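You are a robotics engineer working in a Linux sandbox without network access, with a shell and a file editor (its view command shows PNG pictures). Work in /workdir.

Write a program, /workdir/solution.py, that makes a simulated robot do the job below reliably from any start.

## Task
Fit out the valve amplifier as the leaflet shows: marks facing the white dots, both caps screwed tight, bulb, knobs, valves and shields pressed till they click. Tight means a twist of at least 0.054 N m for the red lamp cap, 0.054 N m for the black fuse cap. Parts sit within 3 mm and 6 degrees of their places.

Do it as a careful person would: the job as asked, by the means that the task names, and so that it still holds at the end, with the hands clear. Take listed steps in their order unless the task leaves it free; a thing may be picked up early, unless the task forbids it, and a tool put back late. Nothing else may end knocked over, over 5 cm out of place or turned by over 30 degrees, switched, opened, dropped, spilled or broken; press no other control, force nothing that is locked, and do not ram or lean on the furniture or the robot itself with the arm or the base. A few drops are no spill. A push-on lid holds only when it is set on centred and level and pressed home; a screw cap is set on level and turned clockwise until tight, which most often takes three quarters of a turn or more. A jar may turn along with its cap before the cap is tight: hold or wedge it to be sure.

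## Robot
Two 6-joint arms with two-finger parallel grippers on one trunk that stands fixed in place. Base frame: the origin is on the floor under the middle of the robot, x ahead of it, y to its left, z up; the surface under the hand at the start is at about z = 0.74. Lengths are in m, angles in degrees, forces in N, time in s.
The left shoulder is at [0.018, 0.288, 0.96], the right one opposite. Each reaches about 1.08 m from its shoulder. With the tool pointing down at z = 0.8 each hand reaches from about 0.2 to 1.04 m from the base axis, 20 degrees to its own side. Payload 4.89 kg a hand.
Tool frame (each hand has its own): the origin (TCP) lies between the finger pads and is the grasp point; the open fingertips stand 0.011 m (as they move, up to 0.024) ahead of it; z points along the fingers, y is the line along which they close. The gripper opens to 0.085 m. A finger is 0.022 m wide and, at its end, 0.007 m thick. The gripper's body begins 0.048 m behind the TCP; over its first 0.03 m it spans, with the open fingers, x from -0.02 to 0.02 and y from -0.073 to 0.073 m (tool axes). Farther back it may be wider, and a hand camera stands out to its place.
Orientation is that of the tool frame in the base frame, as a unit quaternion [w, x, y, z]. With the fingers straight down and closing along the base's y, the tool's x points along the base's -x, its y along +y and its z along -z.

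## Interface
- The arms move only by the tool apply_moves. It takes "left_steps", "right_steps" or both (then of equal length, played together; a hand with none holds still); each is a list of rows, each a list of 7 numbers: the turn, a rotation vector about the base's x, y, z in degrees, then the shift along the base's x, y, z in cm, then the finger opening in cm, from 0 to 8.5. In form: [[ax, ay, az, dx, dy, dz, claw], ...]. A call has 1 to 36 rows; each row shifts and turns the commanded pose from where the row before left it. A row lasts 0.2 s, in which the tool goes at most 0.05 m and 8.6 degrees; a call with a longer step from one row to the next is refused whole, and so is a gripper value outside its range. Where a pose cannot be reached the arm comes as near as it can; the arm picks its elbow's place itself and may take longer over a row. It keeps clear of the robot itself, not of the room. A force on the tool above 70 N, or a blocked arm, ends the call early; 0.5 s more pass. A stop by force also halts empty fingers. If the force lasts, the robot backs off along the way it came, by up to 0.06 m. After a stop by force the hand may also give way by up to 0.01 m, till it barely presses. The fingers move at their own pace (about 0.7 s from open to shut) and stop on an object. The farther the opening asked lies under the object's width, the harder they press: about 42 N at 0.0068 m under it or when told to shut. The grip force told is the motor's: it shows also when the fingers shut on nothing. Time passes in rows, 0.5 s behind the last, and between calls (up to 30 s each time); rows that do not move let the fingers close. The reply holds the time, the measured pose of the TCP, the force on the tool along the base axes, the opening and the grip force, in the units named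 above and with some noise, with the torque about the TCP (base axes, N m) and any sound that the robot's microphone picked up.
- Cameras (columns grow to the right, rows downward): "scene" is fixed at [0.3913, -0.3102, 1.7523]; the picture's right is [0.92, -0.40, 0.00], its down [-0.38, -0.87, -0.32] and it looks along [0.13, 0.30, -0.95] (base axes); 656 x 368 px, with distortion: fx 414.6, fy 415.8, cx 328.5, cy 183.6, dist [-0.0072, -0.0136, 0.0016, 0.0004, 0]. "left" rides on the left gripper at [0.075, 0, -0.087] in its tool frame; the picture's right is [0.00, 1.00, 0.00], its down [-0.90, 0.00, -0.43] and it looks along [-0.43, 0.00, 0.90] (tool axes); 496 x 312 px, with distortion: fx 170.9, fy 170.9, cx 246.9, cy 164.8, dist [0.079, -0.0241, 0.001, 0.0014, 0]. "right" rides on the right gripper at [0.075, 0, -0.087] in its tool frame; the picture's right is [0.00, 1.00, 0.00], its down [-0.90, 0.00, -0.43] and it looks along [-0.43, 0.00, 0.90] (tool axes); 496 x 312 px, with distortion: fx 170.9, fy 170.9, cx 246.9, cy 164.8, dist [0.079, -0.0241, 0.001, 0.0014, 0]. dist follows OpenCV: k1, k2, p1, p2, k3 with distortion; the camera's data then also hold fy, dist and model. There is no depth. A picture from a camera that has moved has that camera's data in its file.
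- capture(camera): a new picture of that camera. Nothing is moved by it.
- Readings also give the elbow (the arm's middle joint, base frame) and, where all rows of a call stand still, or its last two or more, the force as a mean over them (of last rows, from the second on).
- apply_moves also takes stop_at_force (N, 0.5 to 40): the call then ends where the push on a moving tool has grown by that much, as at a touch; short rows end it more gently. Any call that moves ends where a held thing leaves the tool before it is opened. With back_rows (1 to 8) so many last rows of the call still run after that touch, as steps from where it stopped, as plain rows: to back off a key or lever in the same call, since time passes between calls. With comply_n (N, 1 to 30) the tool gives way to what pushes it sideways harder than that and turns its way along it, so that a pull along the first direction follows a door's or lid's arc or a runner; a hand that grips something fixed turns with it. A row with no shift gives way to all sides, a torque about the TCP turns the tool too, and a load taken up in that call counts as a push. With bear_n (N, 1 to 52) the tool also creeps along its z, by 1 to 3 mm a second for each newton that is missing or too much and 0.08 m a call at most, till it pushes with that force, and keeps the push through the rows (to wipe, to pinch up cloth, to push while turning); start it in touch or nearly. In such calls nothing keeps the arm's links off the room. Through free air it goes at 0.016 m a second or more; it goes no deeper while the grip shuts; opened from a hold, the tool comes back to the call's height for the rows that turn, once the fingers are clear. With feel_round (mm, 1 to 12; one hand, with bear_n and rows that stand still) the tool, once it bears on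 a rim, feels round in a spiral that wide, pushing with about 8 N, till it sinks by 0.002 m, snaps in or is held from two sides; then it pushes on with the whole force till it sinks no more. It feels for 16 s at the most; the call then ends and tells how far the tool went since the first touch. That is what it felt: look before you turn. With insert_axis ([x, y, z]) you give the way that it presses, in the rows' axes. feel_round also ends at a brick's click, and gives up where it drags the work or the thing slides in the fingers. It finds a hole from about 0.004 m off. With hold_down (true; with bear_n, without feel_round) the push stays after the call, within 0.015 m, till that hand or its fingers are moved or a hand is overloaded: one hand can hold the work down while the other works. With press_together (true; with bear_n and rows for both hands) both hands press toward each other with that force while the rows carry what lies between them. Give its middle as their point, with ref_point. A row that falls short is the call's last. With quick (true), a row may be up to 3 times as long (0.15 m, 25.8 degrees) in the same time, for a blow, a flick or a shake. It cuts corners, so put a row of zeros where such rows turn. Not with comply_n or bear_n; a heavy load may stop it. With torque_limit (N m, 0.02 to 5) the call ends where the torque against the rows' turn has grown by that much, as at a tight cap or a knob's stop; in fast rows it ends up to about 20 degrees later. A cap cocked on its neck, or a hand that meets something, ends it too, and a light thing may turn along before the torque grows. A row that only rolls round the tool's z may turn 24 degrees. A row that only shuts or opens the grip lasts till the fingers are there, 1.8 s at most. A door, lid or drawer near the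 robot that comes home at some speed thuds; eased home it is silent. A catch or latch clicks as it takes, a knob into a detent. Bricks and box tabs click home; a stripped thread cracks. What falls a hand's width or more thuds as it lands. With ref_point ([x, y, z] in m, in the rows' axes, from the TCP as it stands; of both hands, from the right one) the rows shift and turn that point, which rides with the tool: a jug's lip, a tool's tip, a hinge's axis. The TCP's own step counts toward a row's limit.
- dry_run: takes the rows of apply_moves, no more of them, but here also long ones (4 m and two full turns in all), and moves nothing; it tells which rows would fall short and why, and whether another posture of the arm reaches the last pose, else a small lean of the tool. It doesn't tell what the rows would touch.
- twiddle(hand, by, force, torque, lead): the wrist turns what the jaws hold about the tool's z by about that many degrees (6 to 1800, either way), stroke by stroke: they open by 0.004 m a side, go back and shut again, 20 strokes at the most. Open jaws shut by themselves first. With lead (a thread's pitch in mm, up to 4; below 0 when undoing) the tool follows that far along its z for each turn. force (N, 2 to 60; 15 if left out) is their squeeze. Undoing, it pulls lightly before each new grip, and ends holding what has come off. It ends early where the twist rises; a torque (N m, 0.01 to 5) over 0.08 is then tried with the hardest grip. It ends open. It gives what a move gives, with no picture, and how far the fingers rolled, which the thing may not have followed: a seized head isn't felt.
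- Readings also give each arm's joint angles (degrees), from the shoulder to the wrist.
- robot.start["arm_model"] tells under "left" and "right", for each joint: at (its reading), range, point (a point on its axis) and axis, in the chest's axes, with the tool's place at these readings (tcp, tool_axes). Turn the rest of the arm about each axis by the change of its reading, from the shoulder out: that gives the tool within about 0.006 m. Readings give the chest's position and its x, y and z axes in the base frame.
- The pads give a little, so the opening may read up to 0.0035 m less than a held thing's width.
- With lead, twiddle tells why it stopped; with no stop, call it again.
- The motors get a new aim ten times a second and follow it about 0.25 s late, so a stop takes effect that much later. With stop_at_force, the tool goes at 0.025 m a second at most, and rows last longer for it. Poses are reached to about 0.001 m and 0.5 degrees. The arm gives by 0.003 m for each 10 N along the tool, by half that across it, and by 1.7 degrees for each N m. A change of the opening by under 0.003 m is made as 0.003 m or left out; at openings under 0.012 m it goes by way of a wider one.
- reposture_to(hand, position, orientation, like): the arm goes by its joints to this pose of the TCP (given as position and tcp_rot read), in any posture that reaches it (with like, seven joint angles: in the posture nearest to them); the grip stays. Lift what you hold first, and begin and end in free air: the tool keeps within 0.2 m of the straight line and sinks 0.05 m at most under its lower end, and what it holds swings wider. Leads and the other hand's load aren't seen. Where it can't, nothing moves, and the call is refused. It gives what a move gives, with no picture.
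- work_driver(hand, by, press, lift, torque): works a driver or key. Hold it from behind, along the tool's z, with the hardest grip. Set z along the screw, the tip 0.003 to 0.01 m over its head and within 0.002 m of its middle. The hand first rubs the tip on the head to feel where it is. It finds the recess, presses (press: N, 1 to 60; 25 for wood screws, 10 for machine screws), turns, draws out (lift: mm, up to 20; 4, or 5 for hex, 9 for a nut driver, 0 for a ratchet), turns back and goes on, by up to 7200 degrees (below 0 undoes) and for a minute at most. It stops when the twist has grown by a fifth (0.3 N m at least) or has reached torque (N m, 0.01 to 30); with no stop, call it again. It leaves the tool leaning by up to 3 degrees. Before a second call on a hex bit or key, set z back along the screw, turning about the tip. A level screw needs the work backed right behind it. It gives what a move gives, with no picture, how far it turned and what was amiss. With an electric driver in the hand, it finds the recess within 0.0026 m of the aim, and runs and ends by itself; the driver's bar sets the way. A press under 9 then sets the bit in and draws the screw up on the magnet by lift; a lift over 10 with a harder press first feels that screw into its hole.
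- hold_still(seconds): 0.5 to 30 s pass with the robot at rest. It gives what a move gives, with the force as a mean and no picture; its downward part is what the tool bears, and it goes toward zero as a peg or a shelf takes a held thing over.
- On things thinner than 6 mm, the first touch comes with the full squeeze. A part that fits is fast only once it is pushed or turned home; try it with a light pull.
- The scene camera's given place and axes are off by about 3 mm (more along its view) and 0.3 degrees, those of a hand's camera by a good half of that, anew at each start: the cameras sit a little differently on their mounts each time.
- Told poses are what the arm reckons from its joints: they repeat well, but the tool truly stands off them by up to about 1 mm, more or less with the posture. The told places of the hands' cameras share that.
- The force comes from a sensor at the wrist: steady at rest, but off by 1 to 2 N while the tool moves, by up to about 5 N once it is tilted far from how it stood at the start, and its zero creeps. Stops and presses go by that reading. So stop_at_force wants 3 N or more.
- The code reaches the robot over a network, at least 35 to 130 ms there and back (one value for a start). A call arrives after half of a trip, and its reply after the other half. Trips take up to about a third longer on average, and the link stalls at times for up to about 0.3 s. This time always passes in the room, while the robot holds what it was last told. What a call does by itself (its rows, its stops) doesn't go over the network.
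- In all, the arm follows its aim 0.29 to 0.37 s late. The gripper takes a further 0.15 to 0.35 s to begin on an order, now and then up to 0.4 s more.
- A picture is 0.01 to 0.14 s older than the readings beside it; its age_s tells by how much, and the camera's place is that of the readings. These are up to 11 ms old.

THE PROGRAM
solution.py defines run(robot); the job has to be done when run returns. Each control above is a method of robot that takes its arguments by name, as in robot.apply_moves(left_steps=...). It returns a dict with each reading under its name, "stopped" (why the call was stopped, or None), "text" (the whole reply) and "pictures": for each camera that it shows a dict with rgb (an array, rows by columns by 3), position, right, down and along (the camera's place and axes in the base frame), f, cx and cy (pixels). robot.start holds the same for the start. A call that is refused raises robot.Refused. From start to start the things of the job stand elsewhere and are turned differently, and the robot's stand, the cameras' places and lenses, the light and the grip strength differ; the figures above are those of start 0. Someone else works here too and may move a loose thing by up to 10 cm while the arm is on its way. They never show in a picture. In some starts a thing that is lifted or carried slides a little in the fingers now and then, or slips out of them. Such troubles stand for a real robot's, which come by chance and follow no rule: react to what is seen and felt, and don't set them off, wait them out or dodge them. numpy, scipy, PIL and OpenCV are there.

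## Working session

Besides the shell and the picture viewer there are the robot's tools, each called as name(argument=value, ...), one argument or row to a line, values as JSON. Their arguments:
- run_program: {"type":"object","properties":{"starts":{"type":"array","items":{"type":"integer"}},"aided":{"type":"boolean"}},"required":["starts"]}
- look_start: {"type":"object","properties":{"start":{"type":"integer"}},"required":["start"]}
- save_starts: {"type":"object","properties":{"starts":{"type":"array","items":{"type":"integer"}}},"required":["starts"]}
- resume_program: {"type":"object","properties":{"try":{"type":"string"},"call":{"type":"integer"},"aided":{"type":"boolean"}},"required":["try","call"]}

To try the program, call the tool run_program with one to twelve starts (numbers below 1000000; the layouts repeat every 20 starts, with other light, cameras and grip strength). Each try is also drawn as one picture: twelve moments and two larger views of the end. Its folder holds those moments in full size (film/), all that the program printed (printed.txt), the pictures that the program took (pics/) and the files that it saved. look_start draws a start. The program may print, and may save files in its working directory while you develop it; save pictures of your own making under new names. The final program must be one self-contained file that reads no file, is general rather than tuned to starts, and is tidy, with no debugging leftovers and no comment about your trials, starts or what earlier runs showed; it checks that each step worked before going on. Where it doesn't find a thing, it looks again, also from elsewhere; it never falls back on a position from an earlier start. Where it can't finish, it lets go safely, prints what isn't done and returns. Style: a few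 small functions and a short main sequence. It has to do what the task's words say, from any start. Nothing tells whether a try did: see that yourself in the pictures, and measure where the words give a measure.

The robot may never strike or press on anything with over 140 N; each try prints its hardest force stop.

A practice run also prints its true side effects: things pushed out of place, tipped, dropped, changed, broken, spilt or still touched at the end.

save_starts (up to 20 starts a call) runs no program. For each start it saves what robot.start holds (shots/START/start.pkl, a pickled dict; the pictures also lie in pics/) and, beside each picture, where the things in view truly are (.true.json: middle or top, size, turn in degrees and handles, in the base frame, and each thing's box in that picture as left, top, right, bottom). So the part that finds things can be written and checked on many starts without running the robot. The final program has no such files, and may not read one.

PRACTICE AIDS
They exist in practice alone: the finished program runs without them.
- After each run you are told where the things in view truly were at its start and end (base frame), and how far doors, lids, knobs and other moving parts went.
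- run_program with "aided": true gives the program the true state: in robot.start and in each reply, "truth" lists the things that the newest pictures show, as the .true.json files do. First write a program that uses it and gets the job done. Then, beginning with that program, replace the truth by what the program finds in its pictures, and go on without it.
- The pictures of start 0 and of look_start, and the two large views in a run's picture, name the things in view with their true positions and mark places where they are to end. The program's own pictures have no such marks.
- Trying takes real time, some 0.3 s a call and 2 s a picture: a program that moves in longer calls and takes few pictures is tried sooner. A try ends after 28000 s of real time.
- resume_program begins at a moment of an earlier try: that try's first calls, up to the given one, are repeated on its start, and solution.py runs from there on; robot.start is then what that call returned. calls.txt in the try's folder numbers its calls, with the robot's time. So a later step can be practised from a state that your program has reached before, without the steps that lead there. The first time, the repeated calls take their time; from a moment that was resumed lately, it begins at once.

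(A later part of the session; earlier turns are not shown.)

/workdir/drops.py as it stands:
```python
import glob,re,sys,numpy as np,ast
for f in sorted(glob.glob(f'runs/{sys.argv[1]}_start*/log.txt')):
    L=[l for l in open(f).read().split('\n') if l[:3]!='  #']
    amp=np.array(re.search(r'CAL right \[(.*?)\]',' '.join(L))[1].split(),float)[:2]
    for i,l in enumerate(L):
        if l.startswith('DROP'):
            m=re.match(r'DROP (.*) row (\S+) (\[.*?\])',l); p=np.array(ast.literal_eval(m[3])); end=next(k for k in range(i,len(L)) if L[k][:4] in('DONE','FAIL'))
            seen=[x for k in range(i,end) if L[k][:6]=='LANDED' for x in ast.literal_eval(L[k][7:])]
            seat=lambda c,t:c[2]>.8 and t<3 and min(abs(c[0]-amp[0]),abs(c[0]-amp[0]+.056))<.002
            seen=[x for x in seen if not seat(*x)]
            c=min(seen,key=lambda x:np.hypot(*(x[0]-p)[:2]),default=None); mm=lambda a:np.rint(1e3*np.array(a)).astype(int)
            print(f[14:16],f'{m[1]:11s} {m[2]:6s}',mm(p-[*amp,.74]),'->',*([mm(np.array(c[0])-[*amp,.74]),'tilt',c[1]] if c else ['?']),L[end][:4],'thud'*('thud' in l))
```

```bash
cd /workdir && ls && cat solution.py && python3 drops.py 023 | head -150
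```

```text
__pycache__
ba0.py
c1.py
c2.py
c3.py
cams0.pkl
d1.py
d2.py
d3.py
d4.py
d5.py
d6.py
data
dev.py
drops.py
e1.py
e2.py
e3.py
e4.py
e5.py
ed.py
geo.py
he0_left.npy
ins.py
lab.py
lab2.py
lg.sh
mk.sh
mont.py
off.py
old_bench.py
old_parts.py
pics
runs
sets.py
shots
slips.py
sol.py
solution.py
src
src_ctx5
src_ctx6
st.py
st2.py
start0
sv.py
t1.py
t2.py
t3.py
t4.py
t5.py
t6.py
t7.py
t8.py
t9.py
tp.py
tp2.py
tp3.py
tp4.py
up.py
v
w1.py
w2.py
w3.py
wrap.py
import sys; sys.path.insert(0,'/workdir')
import dev, sol
dev.DROP=.5; dev.STOP=9
def run(robot):
    sol.run(dev.instrument(sol,robot))
61 bulb        15/21  [-65 -96 131] -> [  15 -164    5] tilt 87 FAIL 
61 fuse cap    15/21  [  19 -271  123] -> ? FAIL thud
61 cream knob  2/26   [-133 -229  111] -> [-136 -251    9] tilt 0 DONE 
61 black knob  17/23  [-55   0 148] -> [-36  23  61] tilt 99 FAIL 
61 small valve 18/36  [-173  136   73] -> [-185  114   11] tilt 90 DONE 
61 small valve 3/36   [140  86 149] -> [134  85  11] tilt 90 DONE 
61 shield      31/31  [-10 123 182] -> [ 96 310  15] tilt 90 DONE 
61 shield      6/23   [-190  110  172] -> [-162  110   15] tilt 90 DONE thud
61 shield      20/36  [-13 172 144] -> [ 30 182  33] tilt 89 FAIL thud
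61 rectifier   22/36  [-160   80   61] -> [-146  115   17] tilt 90 DONE 
61 power valve 13/33  [ 47 192 192] -> [156 -64  16] tilt 92 DONE thud
62 bulb        10/20  [-119 -169  120] -> [ -83 -181   20] tilt 87 FAIL thud
62 cream knob  20/26  [-56 -45 160] -> [-40 -33  61] tilt 99 FAIL 
62 black knob  20/22  [-56  85 120] -> [-64  65  61] tilt 99 DONE 
62 shield      26/26  [-11 124 179] -> [  29 -205   15] tilt 90 FAIL 
62 shield      13/31  [-100  137  178] -> [  29 -205   15] tilt 90 DONE thud
62 rectifier   6/29   [-202  -70  177] -> [-211  -89   17] tilt 90 DONE thud
63 bulb        21/31  [-144   51  156] -> [-231  -32    5] tilt 87 DONE thud
63 cream knob  16/16  [-54 -42 121] -> [-21 -58  59] tilt 180 DONE 
63 black knob  4/27   [-60 298 117] -> [-59 330   9] tilt 0 DONE thud
63 black knob  20/28  [-55  83 122] -> [ -98 -207    9] tilt 0 FAIL 
63 black knob  12/18  [-60 -19 132] -> [-232 -111   11] tilt 99 DONE 
63 small valve 13/13  [  1 125 135] -> [-61 165  11] tilt 90 DONE 
63 shield      15/32  [-87  52 178] -> [  -8  130 -725] tilt 90 DONE thud
63 shield      13/29  [-25  17 144] -> [36 14 64] tilt 90 FAIL 
64 fuse        6/19   [  68 -218  132] -> [  90 -253    3] tilt 90 DONE thud
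64 bulb        9/31   [ -95 -244  144] -> [-141 -346    4] tilt 90 DONE thud
64 fuse cap    17/21  [  -9 -256   81] -> ? DONE 
64 lamp cap    21/36  [-60 -87 157] -> [ -25 -101   60] tilt 94 DONE 
64 black knob  11/24  [-121  -15  117] -> [-150  -85   11] tilt 99 DONE thud
64 black knob  15/36  [-163  -95   65] -> [-488 -588 -729] tilt 99 FAIL thud
64 small valve 11/34  [-131  -25  135] -> [-197  -17   11] tilt 90 DONE thud
64 small valve 12/20  [-54  21 134] -> [-58  15  61] tilt 90 DONE 
64 shield      21/26  [-150  -12  104] -> [-168  -17   15] tilt 90 DONE thud
64 shield      23/36  [-58  25 176] -> [-161   29   14] tilt 90 DONE 
64 shield      1/13   [-161   18   57] -> [-163   34   15] tilt 90 DONE 
64 power valve 11/20  [-164   82   73] -> [-113   94   16] tilt 92 DONE 
65 fuse cap    12/20  [ -79 -206   94] -> ? DONE 
65 lamp cap    26/30  [-71 -85 137] -> [-141 -259   10] tilt 94 DONE 
65 black knob  10/17  [-71  55 122] -> [-141   62   11] tilt 99 DONE thud
65 black knob  3/5    [-157    0   65] -> [-123    7    9] tilt 0 DONE 
65 small valve 24/29  [-15  78 136] -> [-18  97  61] tilt 90 DONE 
65 small valve 18/28  [-132   23  140] -> [-147   59   11] tilt 90 DONE thud
65 shield      22/24  [-154   -2   64] -> [-145   28   15] tilt 90 DONE 
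65 shield      30/36  [-17  73 177] -> [-33  64  79] tilt 180 FAIL 
65 shield      21/31  [-47  29 180] -> [-65  20  76] tilt 64 DONE 
65 rectifier   21/28  [ -25 -119  176] -> [  -9 -100   73] tilt 80 DONE 
67 fuse cap    30/34  [ -73 -129  133] -> ? DONE 
67 lamp cap    11/29  [-118  -66  134] -> [-121  -29   10] tilt 94 DONE thud
67 cream knob  22/28  [-56 127 159] -> [-33  69  61] tilt 99 DONE 
67 black knob  12/14  [-56  41 120] -> [-209  -36    9] tilt 0 DONE 
67 small valve 12/34  [-112   22  134] -> [-175  -26   11] tilt 90 DONE thud
67 small valve 1/5    [-154   -2   65] -> [-152    0   11] tilt 90 DONE 
67 shield      1/36   [-173    1  135] -> [-137    9   15] tilt 90 DONE 
67 shield      14/23  [-66  32 176] -> [-168  -21   15] tilt 90 DONE 
69 lamp cap    30/36  [-132   -3   90] -> [-175  -81   10] tilt 95 DONE 
69 cream knob  7/13   [-65 141 119] -> [-99 183   9] tilt 0 DONE thud
69 cream knob  14/19  [-62 -39 124] -> [-68  25  59] tilt 0 DONE 
69 black knob  27/31  [-57  43 134] -> [30 27 59] tilt 0 DONE 
69 black knob  7/16   [-92 -68 119] -> [-115 -112    9] tilt 0 DONE 
69 small valve 10/34  [-123  -24  136] -> [-199  -83   11] tilt 90 DONE thud
69 small valve 8/21   [-116  -24  134] -> [-126  -31   11] tilt 90 DONE thud
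69 shield      5/12   [-163  -96   63] -> [-198 -143   15] tilt 90 DONE 
69 shield      22/36  [-64  52 176] -> [-198 -143   15] tilt 90 DONE thud
69 power valve 28/28  [-152    2   64] -> [-143   10   16] tilt 92 DONE 
69 power valve 15/36  [ 20 151 159] -> [ 57 166  16] tilt 92 FAIL thud
70 bulb        24/35  [-142   16  154] -> [-174   59    5] tilt 87 DONE thud
70 fuse cap    3/32   [ 162 -161  155] -> ? DONE thud
70 cream knob  12/31  [-118 -112  116] -> [-113 -261   11] tilt 99 DONE 
70 black knob  20/20  [-55  40 122] -> [-133 -115    9] tilt 0 DONE 
70 small valve 1/29   [-169   19  135] -> [-155   32   11] tilt 90 DONE 
70 small valve 26/35  [-38  29 136] -> [-20  22  60] tilt 90 DONE 
70 shield      9/23   [-121   17  175] -> [-196  -42   15] tilt 90 DONE thud
70 shield      7/26   [-148 -159  172] -> [-114 -209   29] tilt 0 DONE thud
70 power valve 25/33  [-29 -57 158] -> [ -1 -46  72] tilt 94 DONE 
70 power valve 9/19   [-159   92   73] -> [-125  131   16] tilt 92 DONE 
```

```bash
cd /workdir && cat src/5_hands.py src/6_job.py
```

```text
# ---------------------------------------------------------------- picking up

class Grasp(NamedTuple):
    """A part as it rests, and the pose in which an arm takes it with fingers that close to a width."""
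    arm: Arm
    part: Part
    pose: Pose
    width: float
    opening: float

    def in_tool(self, points):
        return (points - self.pose.at) @ self.pose.axes

    @property
    def foot(self):
        return self.in_tool(self.part.point(0))

    def moved(self, place, angle):
        """The same grasp of the part at rest in another place. One that has toppled is tipped over on the way."""
        part, pose = self.part, self.pose
        tipped = part.toppled and pose.tilt > 40
        laid = at_rest(part.kind, place, angle, part.kind.pitch if tipped else part.pitch)
        pose = Pose(laid.middle + 0.004 * tipped * UP, pose.yaw + angle - part.heading, pose.tilt - 75 * tipped, pose.lean)
        return self._replace(part=laid, pose=pose.carrying(self.in_tool(part.middle)))


def fingers_at(tips, width, *angles):
    return Pose(tips, *angles).carrying([0, 0, fingertip(width)])


def across(part, length, spare, *angles):
    """Fingers on both sides of a part, with their lowest corner just over the ground and well below its middle."""
    kind, aim = part.kind, Pose(part.point(length), *angles)
    down, (along, aside) = aim._replace(tilt=0).axes[:, 2], np.abs(aim.axes[2, :2])
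    for ground in DECK + np.array([0.002, 0.0072, 0.0124]) if part.on_deck else [TABLE]:
        depth = aim.at[2] - ground - 0.0006 - aside * (kind.radius + spare / 2 + 0.008)
        tips = aim.at + (0.011 * along - depth) / down[2] * down
        if depth > 0.0023:
            yield fingers_at(tips, kind.width, *angles), kind.width, 2 * kind.radius + spare


def ways_to_fit(part, spare):
    """Poses, widths and openings of the grasps in which a part can be stood on its foot."""
    kind = part.kind
    if abs(part.pitch) == 90:
        tips = part.point(kind.hold if kind.length < 0.05 else kind.length - 0.024)
        for tilt, yaw in product((0, 8, 15, -15, 24), sorted(wrap(part.heading + 22.5 + np.arange(0, 360, 45)), key=abs)):
            yield fingers_at(tips + abs(tilt) / 10000 * UP, kind.width, yaw, tilt), kind.width, kind.width + 0.001 + spare
        return
    for shift, tilt in product([0, -0.004, 0.004] if kind.length > 0.05 else [0], (45, 52, 38)):
        yield from across(part, kind.hold + shift, spare, part.heading, tilt)


def ways_to_shift(part, spare):
    """Poses, widths and openings of the grasps in which a part can be put down elsewhere, the plainest first."""
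    kind = part.kind
    for turn, tilt in product(range(0, 360, 45) if abs(part.pitch) == 90 else [0], (45, 52)) if part.toppled else ():
        yield from across(part, 0.6 * kind.length, spare, part.heading + turn, tilt)
    if abs(part.pitch) == 90:
        yield from [] if part.in_wood else ways_to_fit(part, spare)
        return
    shifts = [0, 0.12, -0.12, 0.24, -0.24] if kind.length > 0.05 else [0]
    ways = product((0, 7, 14, -14, 25, -25), (0, 4, -4, 9, -9, 15, -15, 22, -22), shifts, (0, 180))
    for tilt, lean, shift, turn in sorted(ways, key=lambda way: np.abs(way) @ [1, 2, 50, 0]):
        yield from across(part, kind.length * (0.5 + shift), spare, part.heading + turn, tilt, lean)
    for tilt, aside, turn in product((0, 7, 14), (0, 0.005, -0.005), (90, -90)) if kind.length < 0.06 else ():
        tips = part.middle + (0.001 + tilt / 5000 - kind.height) * UP + aside * level(part.heading + 90)
        yield fingers_at(tips, kind.length, part.heading + turn, tilt), kind.length, kind.length + spare


def seat_pose(grasp, seat, obstacles):
    """The pose that has a grasped part at home in its seat, or None."""
    amp, part = grasp.arm.amp, grasp.part
    tilt = grasp.pose.tilt + part.pitch - 90
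    turns = [grasp.pose.yaw - part.heading] if part.kind in KNOBS else [0, 15, -15, 30, -30, 50, -50]
    poses = [Pose(amp.point(seat.u, seat.v, seat.home), amp.yaw + turn, tilt).carrying(grasp.foot) for turn in turns]
    return next(iter(obstacles.free(grasp.arm, poses, grasp.width + 0.008)), None)


def find_grasp(bench, part, care, seat=None):
    """A grasp with so much spare opening and margin; given a seat, one that reaches it too."""
    spare, margin = care
    around, at_seat = Obstacles(bench.heights(part), margin), seat and Obstacles(bench.heights(part, seat), 0.002)
    watcher = bench.watcher(part)
    for arm in sorted(bench.arms, key=lambda arm: (arm is not watcher, np.linalg.norm(arm.base - part.middle))):
        for way in (ways_to_fit if seat else ways_to_shift)(part, spare):
            grasp = Grasp(arm, part, *way)
            if around.free(arm, [grasp.pose], grasp.opening) and (not seat or seat_pose(grasp, seat, at_seat)):
                return grasp
    return None


def pick_up(bench, grasp):
    arm, part, pose = grasp[:3]
    arm.opening = grasp.opening
    bench.travel(arm, pose.raised(0.045))
    arm.settle(pose.raised(0.045))
    if not arm.move(pose.raised(0.004), step=0.005, stop_at_force=6):
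        arm.move(pose)
        arm.settle(pose)
        arm.grip(grasp.width - 0.007)
        shift = (arm.pose.at - pose.at) @ pose.axes * [1, 0, 1] @ pose.axes.T
        arm.held = grasp._replace(pose=pose._replace(at=pose.at + shift, tilt=arm.pose.tilt))
    if not arm.holds:
        arm.held = None
        arm.grip(grasp.opening)
        arm.move(pose.raised(0.045), step=0.01)
        bench.missed.append(part)
        inspect(bench, part, arm, 0.11)
        raise Trouble(f"the fingers did not find the {part.kind.name}")
    bench.remove(part)
    arm.move(arm.pose.raised(0.03), step=0.01)
    check_hold(arm)


def check_hold(arm):
    if not arm.holds:
        raise Trouble(f"the {arm.held.part.kind.name} has left the fingers")


def let_go(arm, rise=0.04):
    arm.grip(arm.width + 0.008)
    arm.held = None
    arm.move(arm.pose.raised(rise), step=0.015)


def lay_aside(bench, arm):
    """Puts the part in the hand down in the open, turned so that it can be taken up for its seat."""
    held, heights = arm.held, bench.heights()
    seat = next(seat for seat in SEATS if seat.kind is held.part.kind and seat not in bench.loaded)
    clearance = CELL * cv2.distanceTransform(bench.table * (heights < TABLE + 0.001), cv2.DIST_L2, 3)
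    merit = clearance.clip(0, 0.06) - 0.05 * np.linalg.norm(PLACES - bench.amp.point(-0.15, 0)[:2], axis=-1)
    around = Obstacles(heights, 0.006)
    for _ in range(25):
        place = PLACES[peak(merit)]
        merit[np.linalg.norm(PLACES - place, axis=-1) < 0.025] = -1
        for angle in (180, 135, -135, 90, -90, 45, -45):
            laid = held.moved(place, angle)
            if (clearance[cell(laid.part.point(np.linspace(0, laid.part.kind.length, 9)))].min() > laid.part.kind.radius + 0.012
                    and around.free(arm, [laid.pose], held.opening)
                    and (held.part.toppled or find_grasp(bench, laid.part, ROOMY, seat))):
                bench.travel(arm, laid.pose.raised(0.04))
                if not arm.move(laid.pose.raised(0.008), step=0.005, stop_at_force=6):
                    arm.lower(0.016, 3)
                let_go(arm)
                bench.laid = laid.part
                return inspect(bench, laid.part, arm)
    raise Trouble("there is no room on the mat")


def roll_free(bench, part):
    """Rolls a lying part a little way out from what it lies against, under the shut fingertips."""
    heights, kind = bench.heights(part), part.kind
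    obstacles = Obstacles(heights, 0.003)
    top = part.point(0.35 * kind.length if kind is POWER else kind.length / 2) + kind.radius * UP
    gaps = CELL * cv2.distanceTransform(bench.table * (heights < TABLE + 0.001), cv2.DIST_L2, 3)
    body = part.point(np.linspace(0, kind.length, 12))
    shifts = np.outer([0.004, -0.004, 0.008, -0.008], level(part.heading + 90))
    arms = sorted(bench.arms, key=lambda arm: np.linalg.norm(arm.base - top))
    turns = (0, 180, 90, -90, 45, -45, 135, -135)
    for shift, turn, arm in product(sorted(shifts, key=lambda shift: -gaps[cell(body + shift)].sum()), turns, arms):
        start, end = (fingers_at(top + share * shift, 0, heading(shift) + turn) for share in (-0.5, 1.5))
        if abs(part.pitch) < 90 and len(obstacles.free(arm, [start, end], 0)) == 2:
            arm.opening = 0
            bench.travel(arm, start.raised(0.008))
            arm.lower(0.014, 3)
            arm.rows([[0, 0, 0, *(shift / 5)]] * 10 + [np.zeros(6)] * 3, bear_n=3)
            arm.move(arm.pose.raised(0.02), step=0.002)
            return inspect(bench, part._replace(middle=part.middle + shift), arm, 0.11)
    bench.missed.append(part)
    inspect(bench, part)
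    raise Trouble(f"the {kind.name} is out of reach")


ROOMY, CLOSE, TIGHT = (0.014, 0.004), (0.008, 0.002), (0.005, 0)


def choose_grasp(bench, parts, seat):
    """The best grasp of any of some parts, and whether it leads straight to the seat."""
    for care, direct in ((ROOMY, True), (CLOSE, True), (ROOMY, False), (CLOSE, False), (TIGHT, True), (TIGHT, False)):
        for part in parts:
            awkward = part.toppled or part.on_deck or bench.misses(part) and not part.in_wood
            grasp = not (direct and awkward) and find_grasp(bench, part, care, direct and seat)
            if grasp:
                return grasp, direct
    for other in bench.parts:
        if other.kind is not seat.kind and any(other.overlaps(part, 1.5) for part in parts):
            grasp = find_grasp(bench, other, CLOSE)
            if grasp:
                return grasp, False
    return None, False


def fetch(bench, seat, surveys):
    """Brings a part for a seat into a hand, shifting it or its neighbours first where it must. Returns that arm."""
    for _ in range(16):
        parts = [part for part in bench.parts if part.kind is seat.kind and (part.fit > 0.7 or not surveys)]
        parts = [part for part in parts if part.on_deck] or parts
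        parts.sort(key=lambda part: (not bench.watcher(part), -part.fit))
        if not parts:
            if not surveys:
                break
            survey(bench, surveys.pop())
            continue
        grasp, direct = choose_grasp(bench, parts, seat)
        part = grasp.part if grasp else parts[0]
        if not bench.watcher(part) or grasp and grasp.arm is not bench.watcher(part):
            inspect(bench, part, grasp and grasp.arm)
        elif not grasp:
            roll_free(bench, part)
            if part.on_deck:
                search_deck(bench, part.kind)
        else:
            pick_up(bench, grasp)
            if direct:
                return grasp.arm
            lay_aside(bench, grasp.arm)
    raise Trouble(f"no {seat.kind.name} could be picked up")


# ---------------------------------------------------------------- fitting

def foot_height(arm):
    return (arm.pose.at + arm.axes @ arm.held.foot)[2]


def feel_length(arm, seat, above):
    """Touches a socket's rim with the valve in the hand, to learn how far that reaches out of the fingers."""
    arm.move(above._replace(at=above.at + 0.004 * above.axes[:, 1]))
    touched = arm.lower(0.012)
    error, part = foot_height(arm) - seat.clear, arm.held.part
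    arm.move(arm.pose.raised(0.004))
    if not touched or abs(error) > 0.005:
        raise Trouble(f"the {seat.kind.name} has slid in the fingers")
    arm.held = arm.held._replace(part=part._replace(middle=part.middle - error * part.axis))
    return above.raised(error)


def set_in(bench, arm, seat):
    """Lowers the part in the hand into its seat, feeling round for the hole if need be."""
    home, part, name = seat_pose(arm.held, seat, Obstacles(bench.heights(seat=seat), 0)), arm.held.part, seat.kind.name
    if not home:
        raise Trouble(f"the {name} cannot reach its seat")
    above = home.raised(seat.clear - seat.home + 0.005)
    bench.travel(arm, above.raised(0.02))
    check_hold(arm)
    if arm.move(above, step=0.005, stop_at_force=6):
        raise Trouble(f"the {name} has slid in the fingers")
    if seat.kind in (SMALL, POWER, RECTIFIER):
        above = feel_length(arm, seat, above)
        arm.move(above)
    arm.settle(above)
    arm.clicked = False
    arm.lower(foot_height(arm) - seat.home + 0.002)
    if seat.kind in (SHIELD, FUSE_CAP) and foot_height(arm) > seat.clear - 0.007:
        arm.held = arm.held._replace(part=part._replace(heading=part.heading + 180))
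        raise Trouble(f"the {name} is the wrong way round")
    arm.bear(seat.push)
    for spiral in (3, 5):
        if foot_height(arm) > seat.inside and not arm.clicked:
            arm.bear(seat.push, feel_round=spiral)
    check_hold(arm)
    lowest = seat.home - (0.0005 if seat.finish is screw_tight else 0.005)
    if not arm.clicked and not lowest < foot_height(arm) < seat.inside:
        raise Trouble(f"the {name} does not go in")
    bench.loaded.append(seat)


def go_over(bench, arm, seat, tips, opening, turns=(0, 45, -45, 90, -90)):
    """Brings a hand upright over a seat with its fingertips at a height. Returns the arm that could."""
    if arm.held:
        let_go(arm)
    obstacles = Obstacles(bench.heights(seat=seat), 0.002)
    for arm in sorted(bench.arms, key=lambda other: other is not arm):
        poses = [fingers_at(arm.amp.point(seat.u, seat.v, tips), opening, arm.amp.yaw + turn) for turn in turns]
        for pose in obstacles.free(arm, poses, opening):
            arm.opening, arm.clicked = opening, False
            bench.travel(arm, pose.raised(0.03))
            arm.settle(pose.raised(0.03))
            if arm.move(pose, step=0.005, stop_at_force=6):
                raise Trouble(f"the fingers met something over the {seat.kind.name}")
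            arm.settle(pose)
            return arm
    raise Trouble(f"the seat of the {seat.kind.name} is out of reach")


def take_hold(bench, arm, seat):
    """Shuts the fingers on the part that should stand in a seat."""
    arm.grip(seat.kind.width - 0.007)
    if arm.width < seat.kind.width - 0.004:
        bench.loaded.remove(seat)
        raise Trouble(f"the {seat.kind.name} is not in its seat")


def touch_top(bench, arm, seat):
    """Puts shut fingertips on the part in a seat. Returns the arm."""
    top = seat.home + seat.kind.length
    arm = go_over(bench, arm, seat, top + seat.inside - seat.home + 0.005, 0)
    if not arm.lower(arm.tips - top + 0.006):
        bench.loaded.remove(seat)
        raise Trouble(f"the {seat.kind.name} is not in its seat")
    return arm


def check_height(arm, seat):
    proud = arm.tips - seat.home - seat.kind.length
    arm.move(arm.pose.raised(0.02))
    if proud > 0.0015:
        raise Trouble(f"the {seat.kind.name} stands {1000 * proud:.0f} mm too high")


def check_seated(bench, arm, seat):
    check_height(touch_top(bench, arm, seat), seat)


def press_till_click(arm):
    for force in (15, 22, 30, 38):
        if not arm.clicked:
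            arm.bear(force)


def press_on_top(bench, arm, seat):
    if not arm.clicked:
        arm = touch_top(bench, arm, seat)
        press_till_click(arm)
        check_height(arm, seat)
        if not arm.clicked:
            raise Trouble(f"the {seat.kind.name} did not click")


def press_in_hand(bench, arm, seat):
    """Presses home the part in the hand. One that does not click is kept hold of, to be taken out again."""
    if arm.held:
        press_till_click(arm)
        if not arm.clicked:
            bench.loaded.remove(seat)
            raise Trouble(f"the {seat.kind.name} did not click")
        let_go(arm)


def press_and_point(bench, arm, seat):
    """Presses a knob home, looks at its mark and turns that to the dot if need be."""
    kind = seat.kind
    press_in_hand(bench, arm, seat)
    for _ in range(3):
        view = bench.look_down(arm.amp.point(seat.u, seat.v), arm)
        mark = view and find_mark(view, Part(kind, view.arm.amp.point(seat.u, seat.v, seat.home + kind.length / 2), 0, 90))
        if mark is None:
            raise Trouble(f"the mark of the {kind.name} is not seen")
        error = wrap(mark - arm.amp.yaw)
        if abs(error) < 3.5:
            return
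        flats = sorted(wrap(error + 22.5 + np.arange(0, 360, 45)), key=lambda turn: abs(turn - error / 2))
        arm = go_over(bench, arm, seat, seat.home + kind.hold + 0.002, kind.width + 0.009, flats)
        take_hold(bench, arm, seat)
        arm.turn_to(arm.pose.yaw - error)
        let_go(arm)
    raise Trouble(f"the {kind.name} does not point at its dot")


def twist(arm, torque):
    """Screws on the cap between the fingers. Tells whether it goes no farther under a torque."""
    for _ in range(4):
        reply = arm.call("twiddle", hand=arm.side, by=1300, force=15, torque=torque, lead=1)
        arm.opening = arm.width
        if "rose to the torque" in reply["text"] and reply["fingers rolled"] < 6:
            return True
    return False


def screw_tight(bench, arm, seat):
    """Screws a cap down gently, feels that it is down, and only then tightens it."""
    for torque in (0.07, 0.1):
        arm = go_over(bench, arm, seat, seat.home + seat.kind.length - 0.012, seat.kind.width + 0.012)
        tight = twist(arm, torque)
        arm.move(arm.pose.raised(0.03), step=0.01)
        check_seated(bench, arm, seat)
    if not tight:
        raise Trouble(f"the {seat.kind.name} does not come tight")


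def find_stripe(view, seat):
    """The heading of the white stripe on the base of the valve in a socket, if the camera sees it."""
    foot = view.arm.amp.point(seat.u, seat.v)
    angles = heading(view.at - foot) + np.arange(-80, 81.0)
    points = foot + 0.016 * level(angles) + np.linspace(0.025, 0.042, 12)[:, None, None] * UP
    white = np.median(view.sample(points, np.log(view.rgb.min(-1) + 12))[0], 0)
    ridge = white[16:-16] - np.maximum(white[:-32], white[32:])
    if ridge.max() < 0.35 or not 15 < ridge.argmax() < len(ridge) - 16:
        return None
    return np.average(angles[16:-16], weights=(ridge - 0.5 * ridge.max()).clip(0))


def seek_stripe(bench, arm, seat):
    """Takes the camera round a valve till it sees the stripe. One that it does not see is taken to be at the back."""
    for side in arm.amp.yaw + np.array([0, 60, 120, -60, -120, 180]):
        eye = arm.amp.point(seat.u, seat.v, DECK + 0.23) - 0.115 * level(side)
        view = bench.look_from(eye, side + np.array([0, 30, -30]), [arm])
        stripe = view and find_stripe(view, seat)
        if stripe is not None:
            return stripe
    return arm.amp.yaw


def key_and_press(bench, arm, seat):
    """Turns a valve that stands loosely in its socket till its stripe faces the dot, and presses it home."""
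    kind = seat.kind
    if arm.held:
        let_go(arm)
    if not amplifier_stays(bench):
        get_ready(bench)
    stripe = seek_stripe(bench, arm, seat)
    turns = stripe + 180 - arm.amp.yaw + np.array([0, 12, -12, 25, -25, 50, -50])
    arm = go_over(bench, arm, seat, seat.home + kind.length - 0.019, kind.width + 0.009, turns)
    take_hold(bench, arm, seat)
    for _ in range(4):
        arm.turn_to(arm.pose.yaw + arm.amp.yaw + 180 - stripe)
        stripe = find_stripe(arm.look(), seat)
        error = 180 if stripe is None else abs(wrap(arm.amp.yaw + 180 - stripe))
        if not 1.5 < error < 180:
            break
    if error > 2.5 or abs(wrap(arm.pose.yaw - arm.amp.yaw)) > 30:
        raise Trouble(f"the stripe of the {kind.name} does not face its dot yet")
    press_till_click(arm)
    let_go(arm)
    if not arm.clicked:
        raise Trouble(f"the {kind.name} did not click")


# ---------------------------------------------------------------- the job

class Seat(NamedTuple):
    """A part's place. Its foot is free above clear, has entered below inside and ends at home."""
    kind: Kind
    u: float
    v: float
    clear: float
    inside: float
    home: float
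    push: float
    finish: Callable

    def shares_place(self, other):
        return (self.u, self.v) == (other.u, other.v)


def seats(kind, u, vs, heights, push, finish):
    return [Seat(kind, u, v, *(DECK + height / 1000 for height in heights), push, finish) for v in vs]


SEATS = [
    *seats(FUSE, -0.056, [-0.128], (18.2, 12, 0), 5, check_seated),
    *seats(BULB, -0.056, [-0.085], (10.7, 7, 0), 6, press_on_top),
    *seats(FUSE_CAP, -0.056, [-0.128], (32, 20, 13), 5, screw_tight),
    *seats(LAMP_CAP, -0.056, [-0.085], (27, 9.7, 4.5), 5, screw_tight),
    *seats(CREAM_KNOB, -0.056, [0.126, -0.042], (15, 9, 2.7), 10, press_and_point),
    *seats(BLACK_KNOB, -0.056, [0.084, 0.042, 0], (15, 9, 2.7), 10, press_and_point),
    *seats(SMALL, 0, [0.124, 0.078, 0.032], (7, 5, 0.7), 17, press_in_hand),
    *seats(SHIELD, 0, [0.124, 0.078, 0.032], (54, 4.5, 0), 6, press_in_hand),
    *seats(RECTIFIER, 0, [-0.124], (12.2, 10, 0), 13, key_and_press),
    *seats(POWER, 0, [-0.071, -0.02], (12.2, 10, 0), 13, key_and_press),
]


def recover(bench, seat):
    """Gets the hands empty and clear after a step that went wrong, and looks for what fell."""
    fallen = None
    for arm in bench.arms:
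        loose = arm.held and seat not in bench.loaded
        if loose and arm.holds:
            arm.move(arm.pose.raised(0.03), step=0.01)
            lay_aside(bench, arm)
        elif loose:
            fallen = at_rest(arm.held.part.kind, arm.pose.at, 0, arm.held.part.kind.pitch)
            bench.dropped.append(fallen.kind)
        if arm.held or arm.width > arm.opening + 0.002:
            let_go(arm)
    if bench.deck_view and seat not in bench.loaded:
        search_deck(bench, fallen.kind if fallen else seat.kind)
    if fallen:
        inspect(bench, fallen, reach=0.11)


def attempt(bench, step, *arguments):
    """Tells whether a step went through, and says why if not."""
    try:
        step(bench, *arguments)
        return True
    except (Trouble, ValueError, bench.arms[0].robot.Refused) as trouble:
        print(f"Trouble: {trouble}")
        return False


def fit(bench, seat, surveys):
    recover(bench, seat)
    if not amplifier_stays(bench):
        get_ready(bench)
    if seat not in bench.loaded:
        bench.worker = fetch(bench, seat, surveys)
        set_in(bench, bench.worker, seat)
    seat.finish(bench, bench.worker, seat)


def see_to(bench, seat):
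    """Fits one part, with several attempts. Tells whether it worked."""
    surveys, bench.deck_view = [0.1, 0.0], None
    done = any(attempt(bench, fit, seat, surveys) for _ in range(8))
    attempt(bench, recover, seat)
    return done


def stand_clear(bench):
    for arm in bench.arms:
        bench.travel(arm, arm.home)


def run(robot):
    bench, undone = Bench(robot), []
    ready = any(attempt(bench, get_ready) for _ in range(3))
    for seat in SEATS:
        if not ready or any(map(seat.shares_place, undone)) or not see_to(bench, seat):
            undone.append(seat)
    attempt(bench, stand_clear)
    print("Not done: " + ", ".join(seat.kind.name for seat in undone) if undone else "The amplifier is fitted out.")
```

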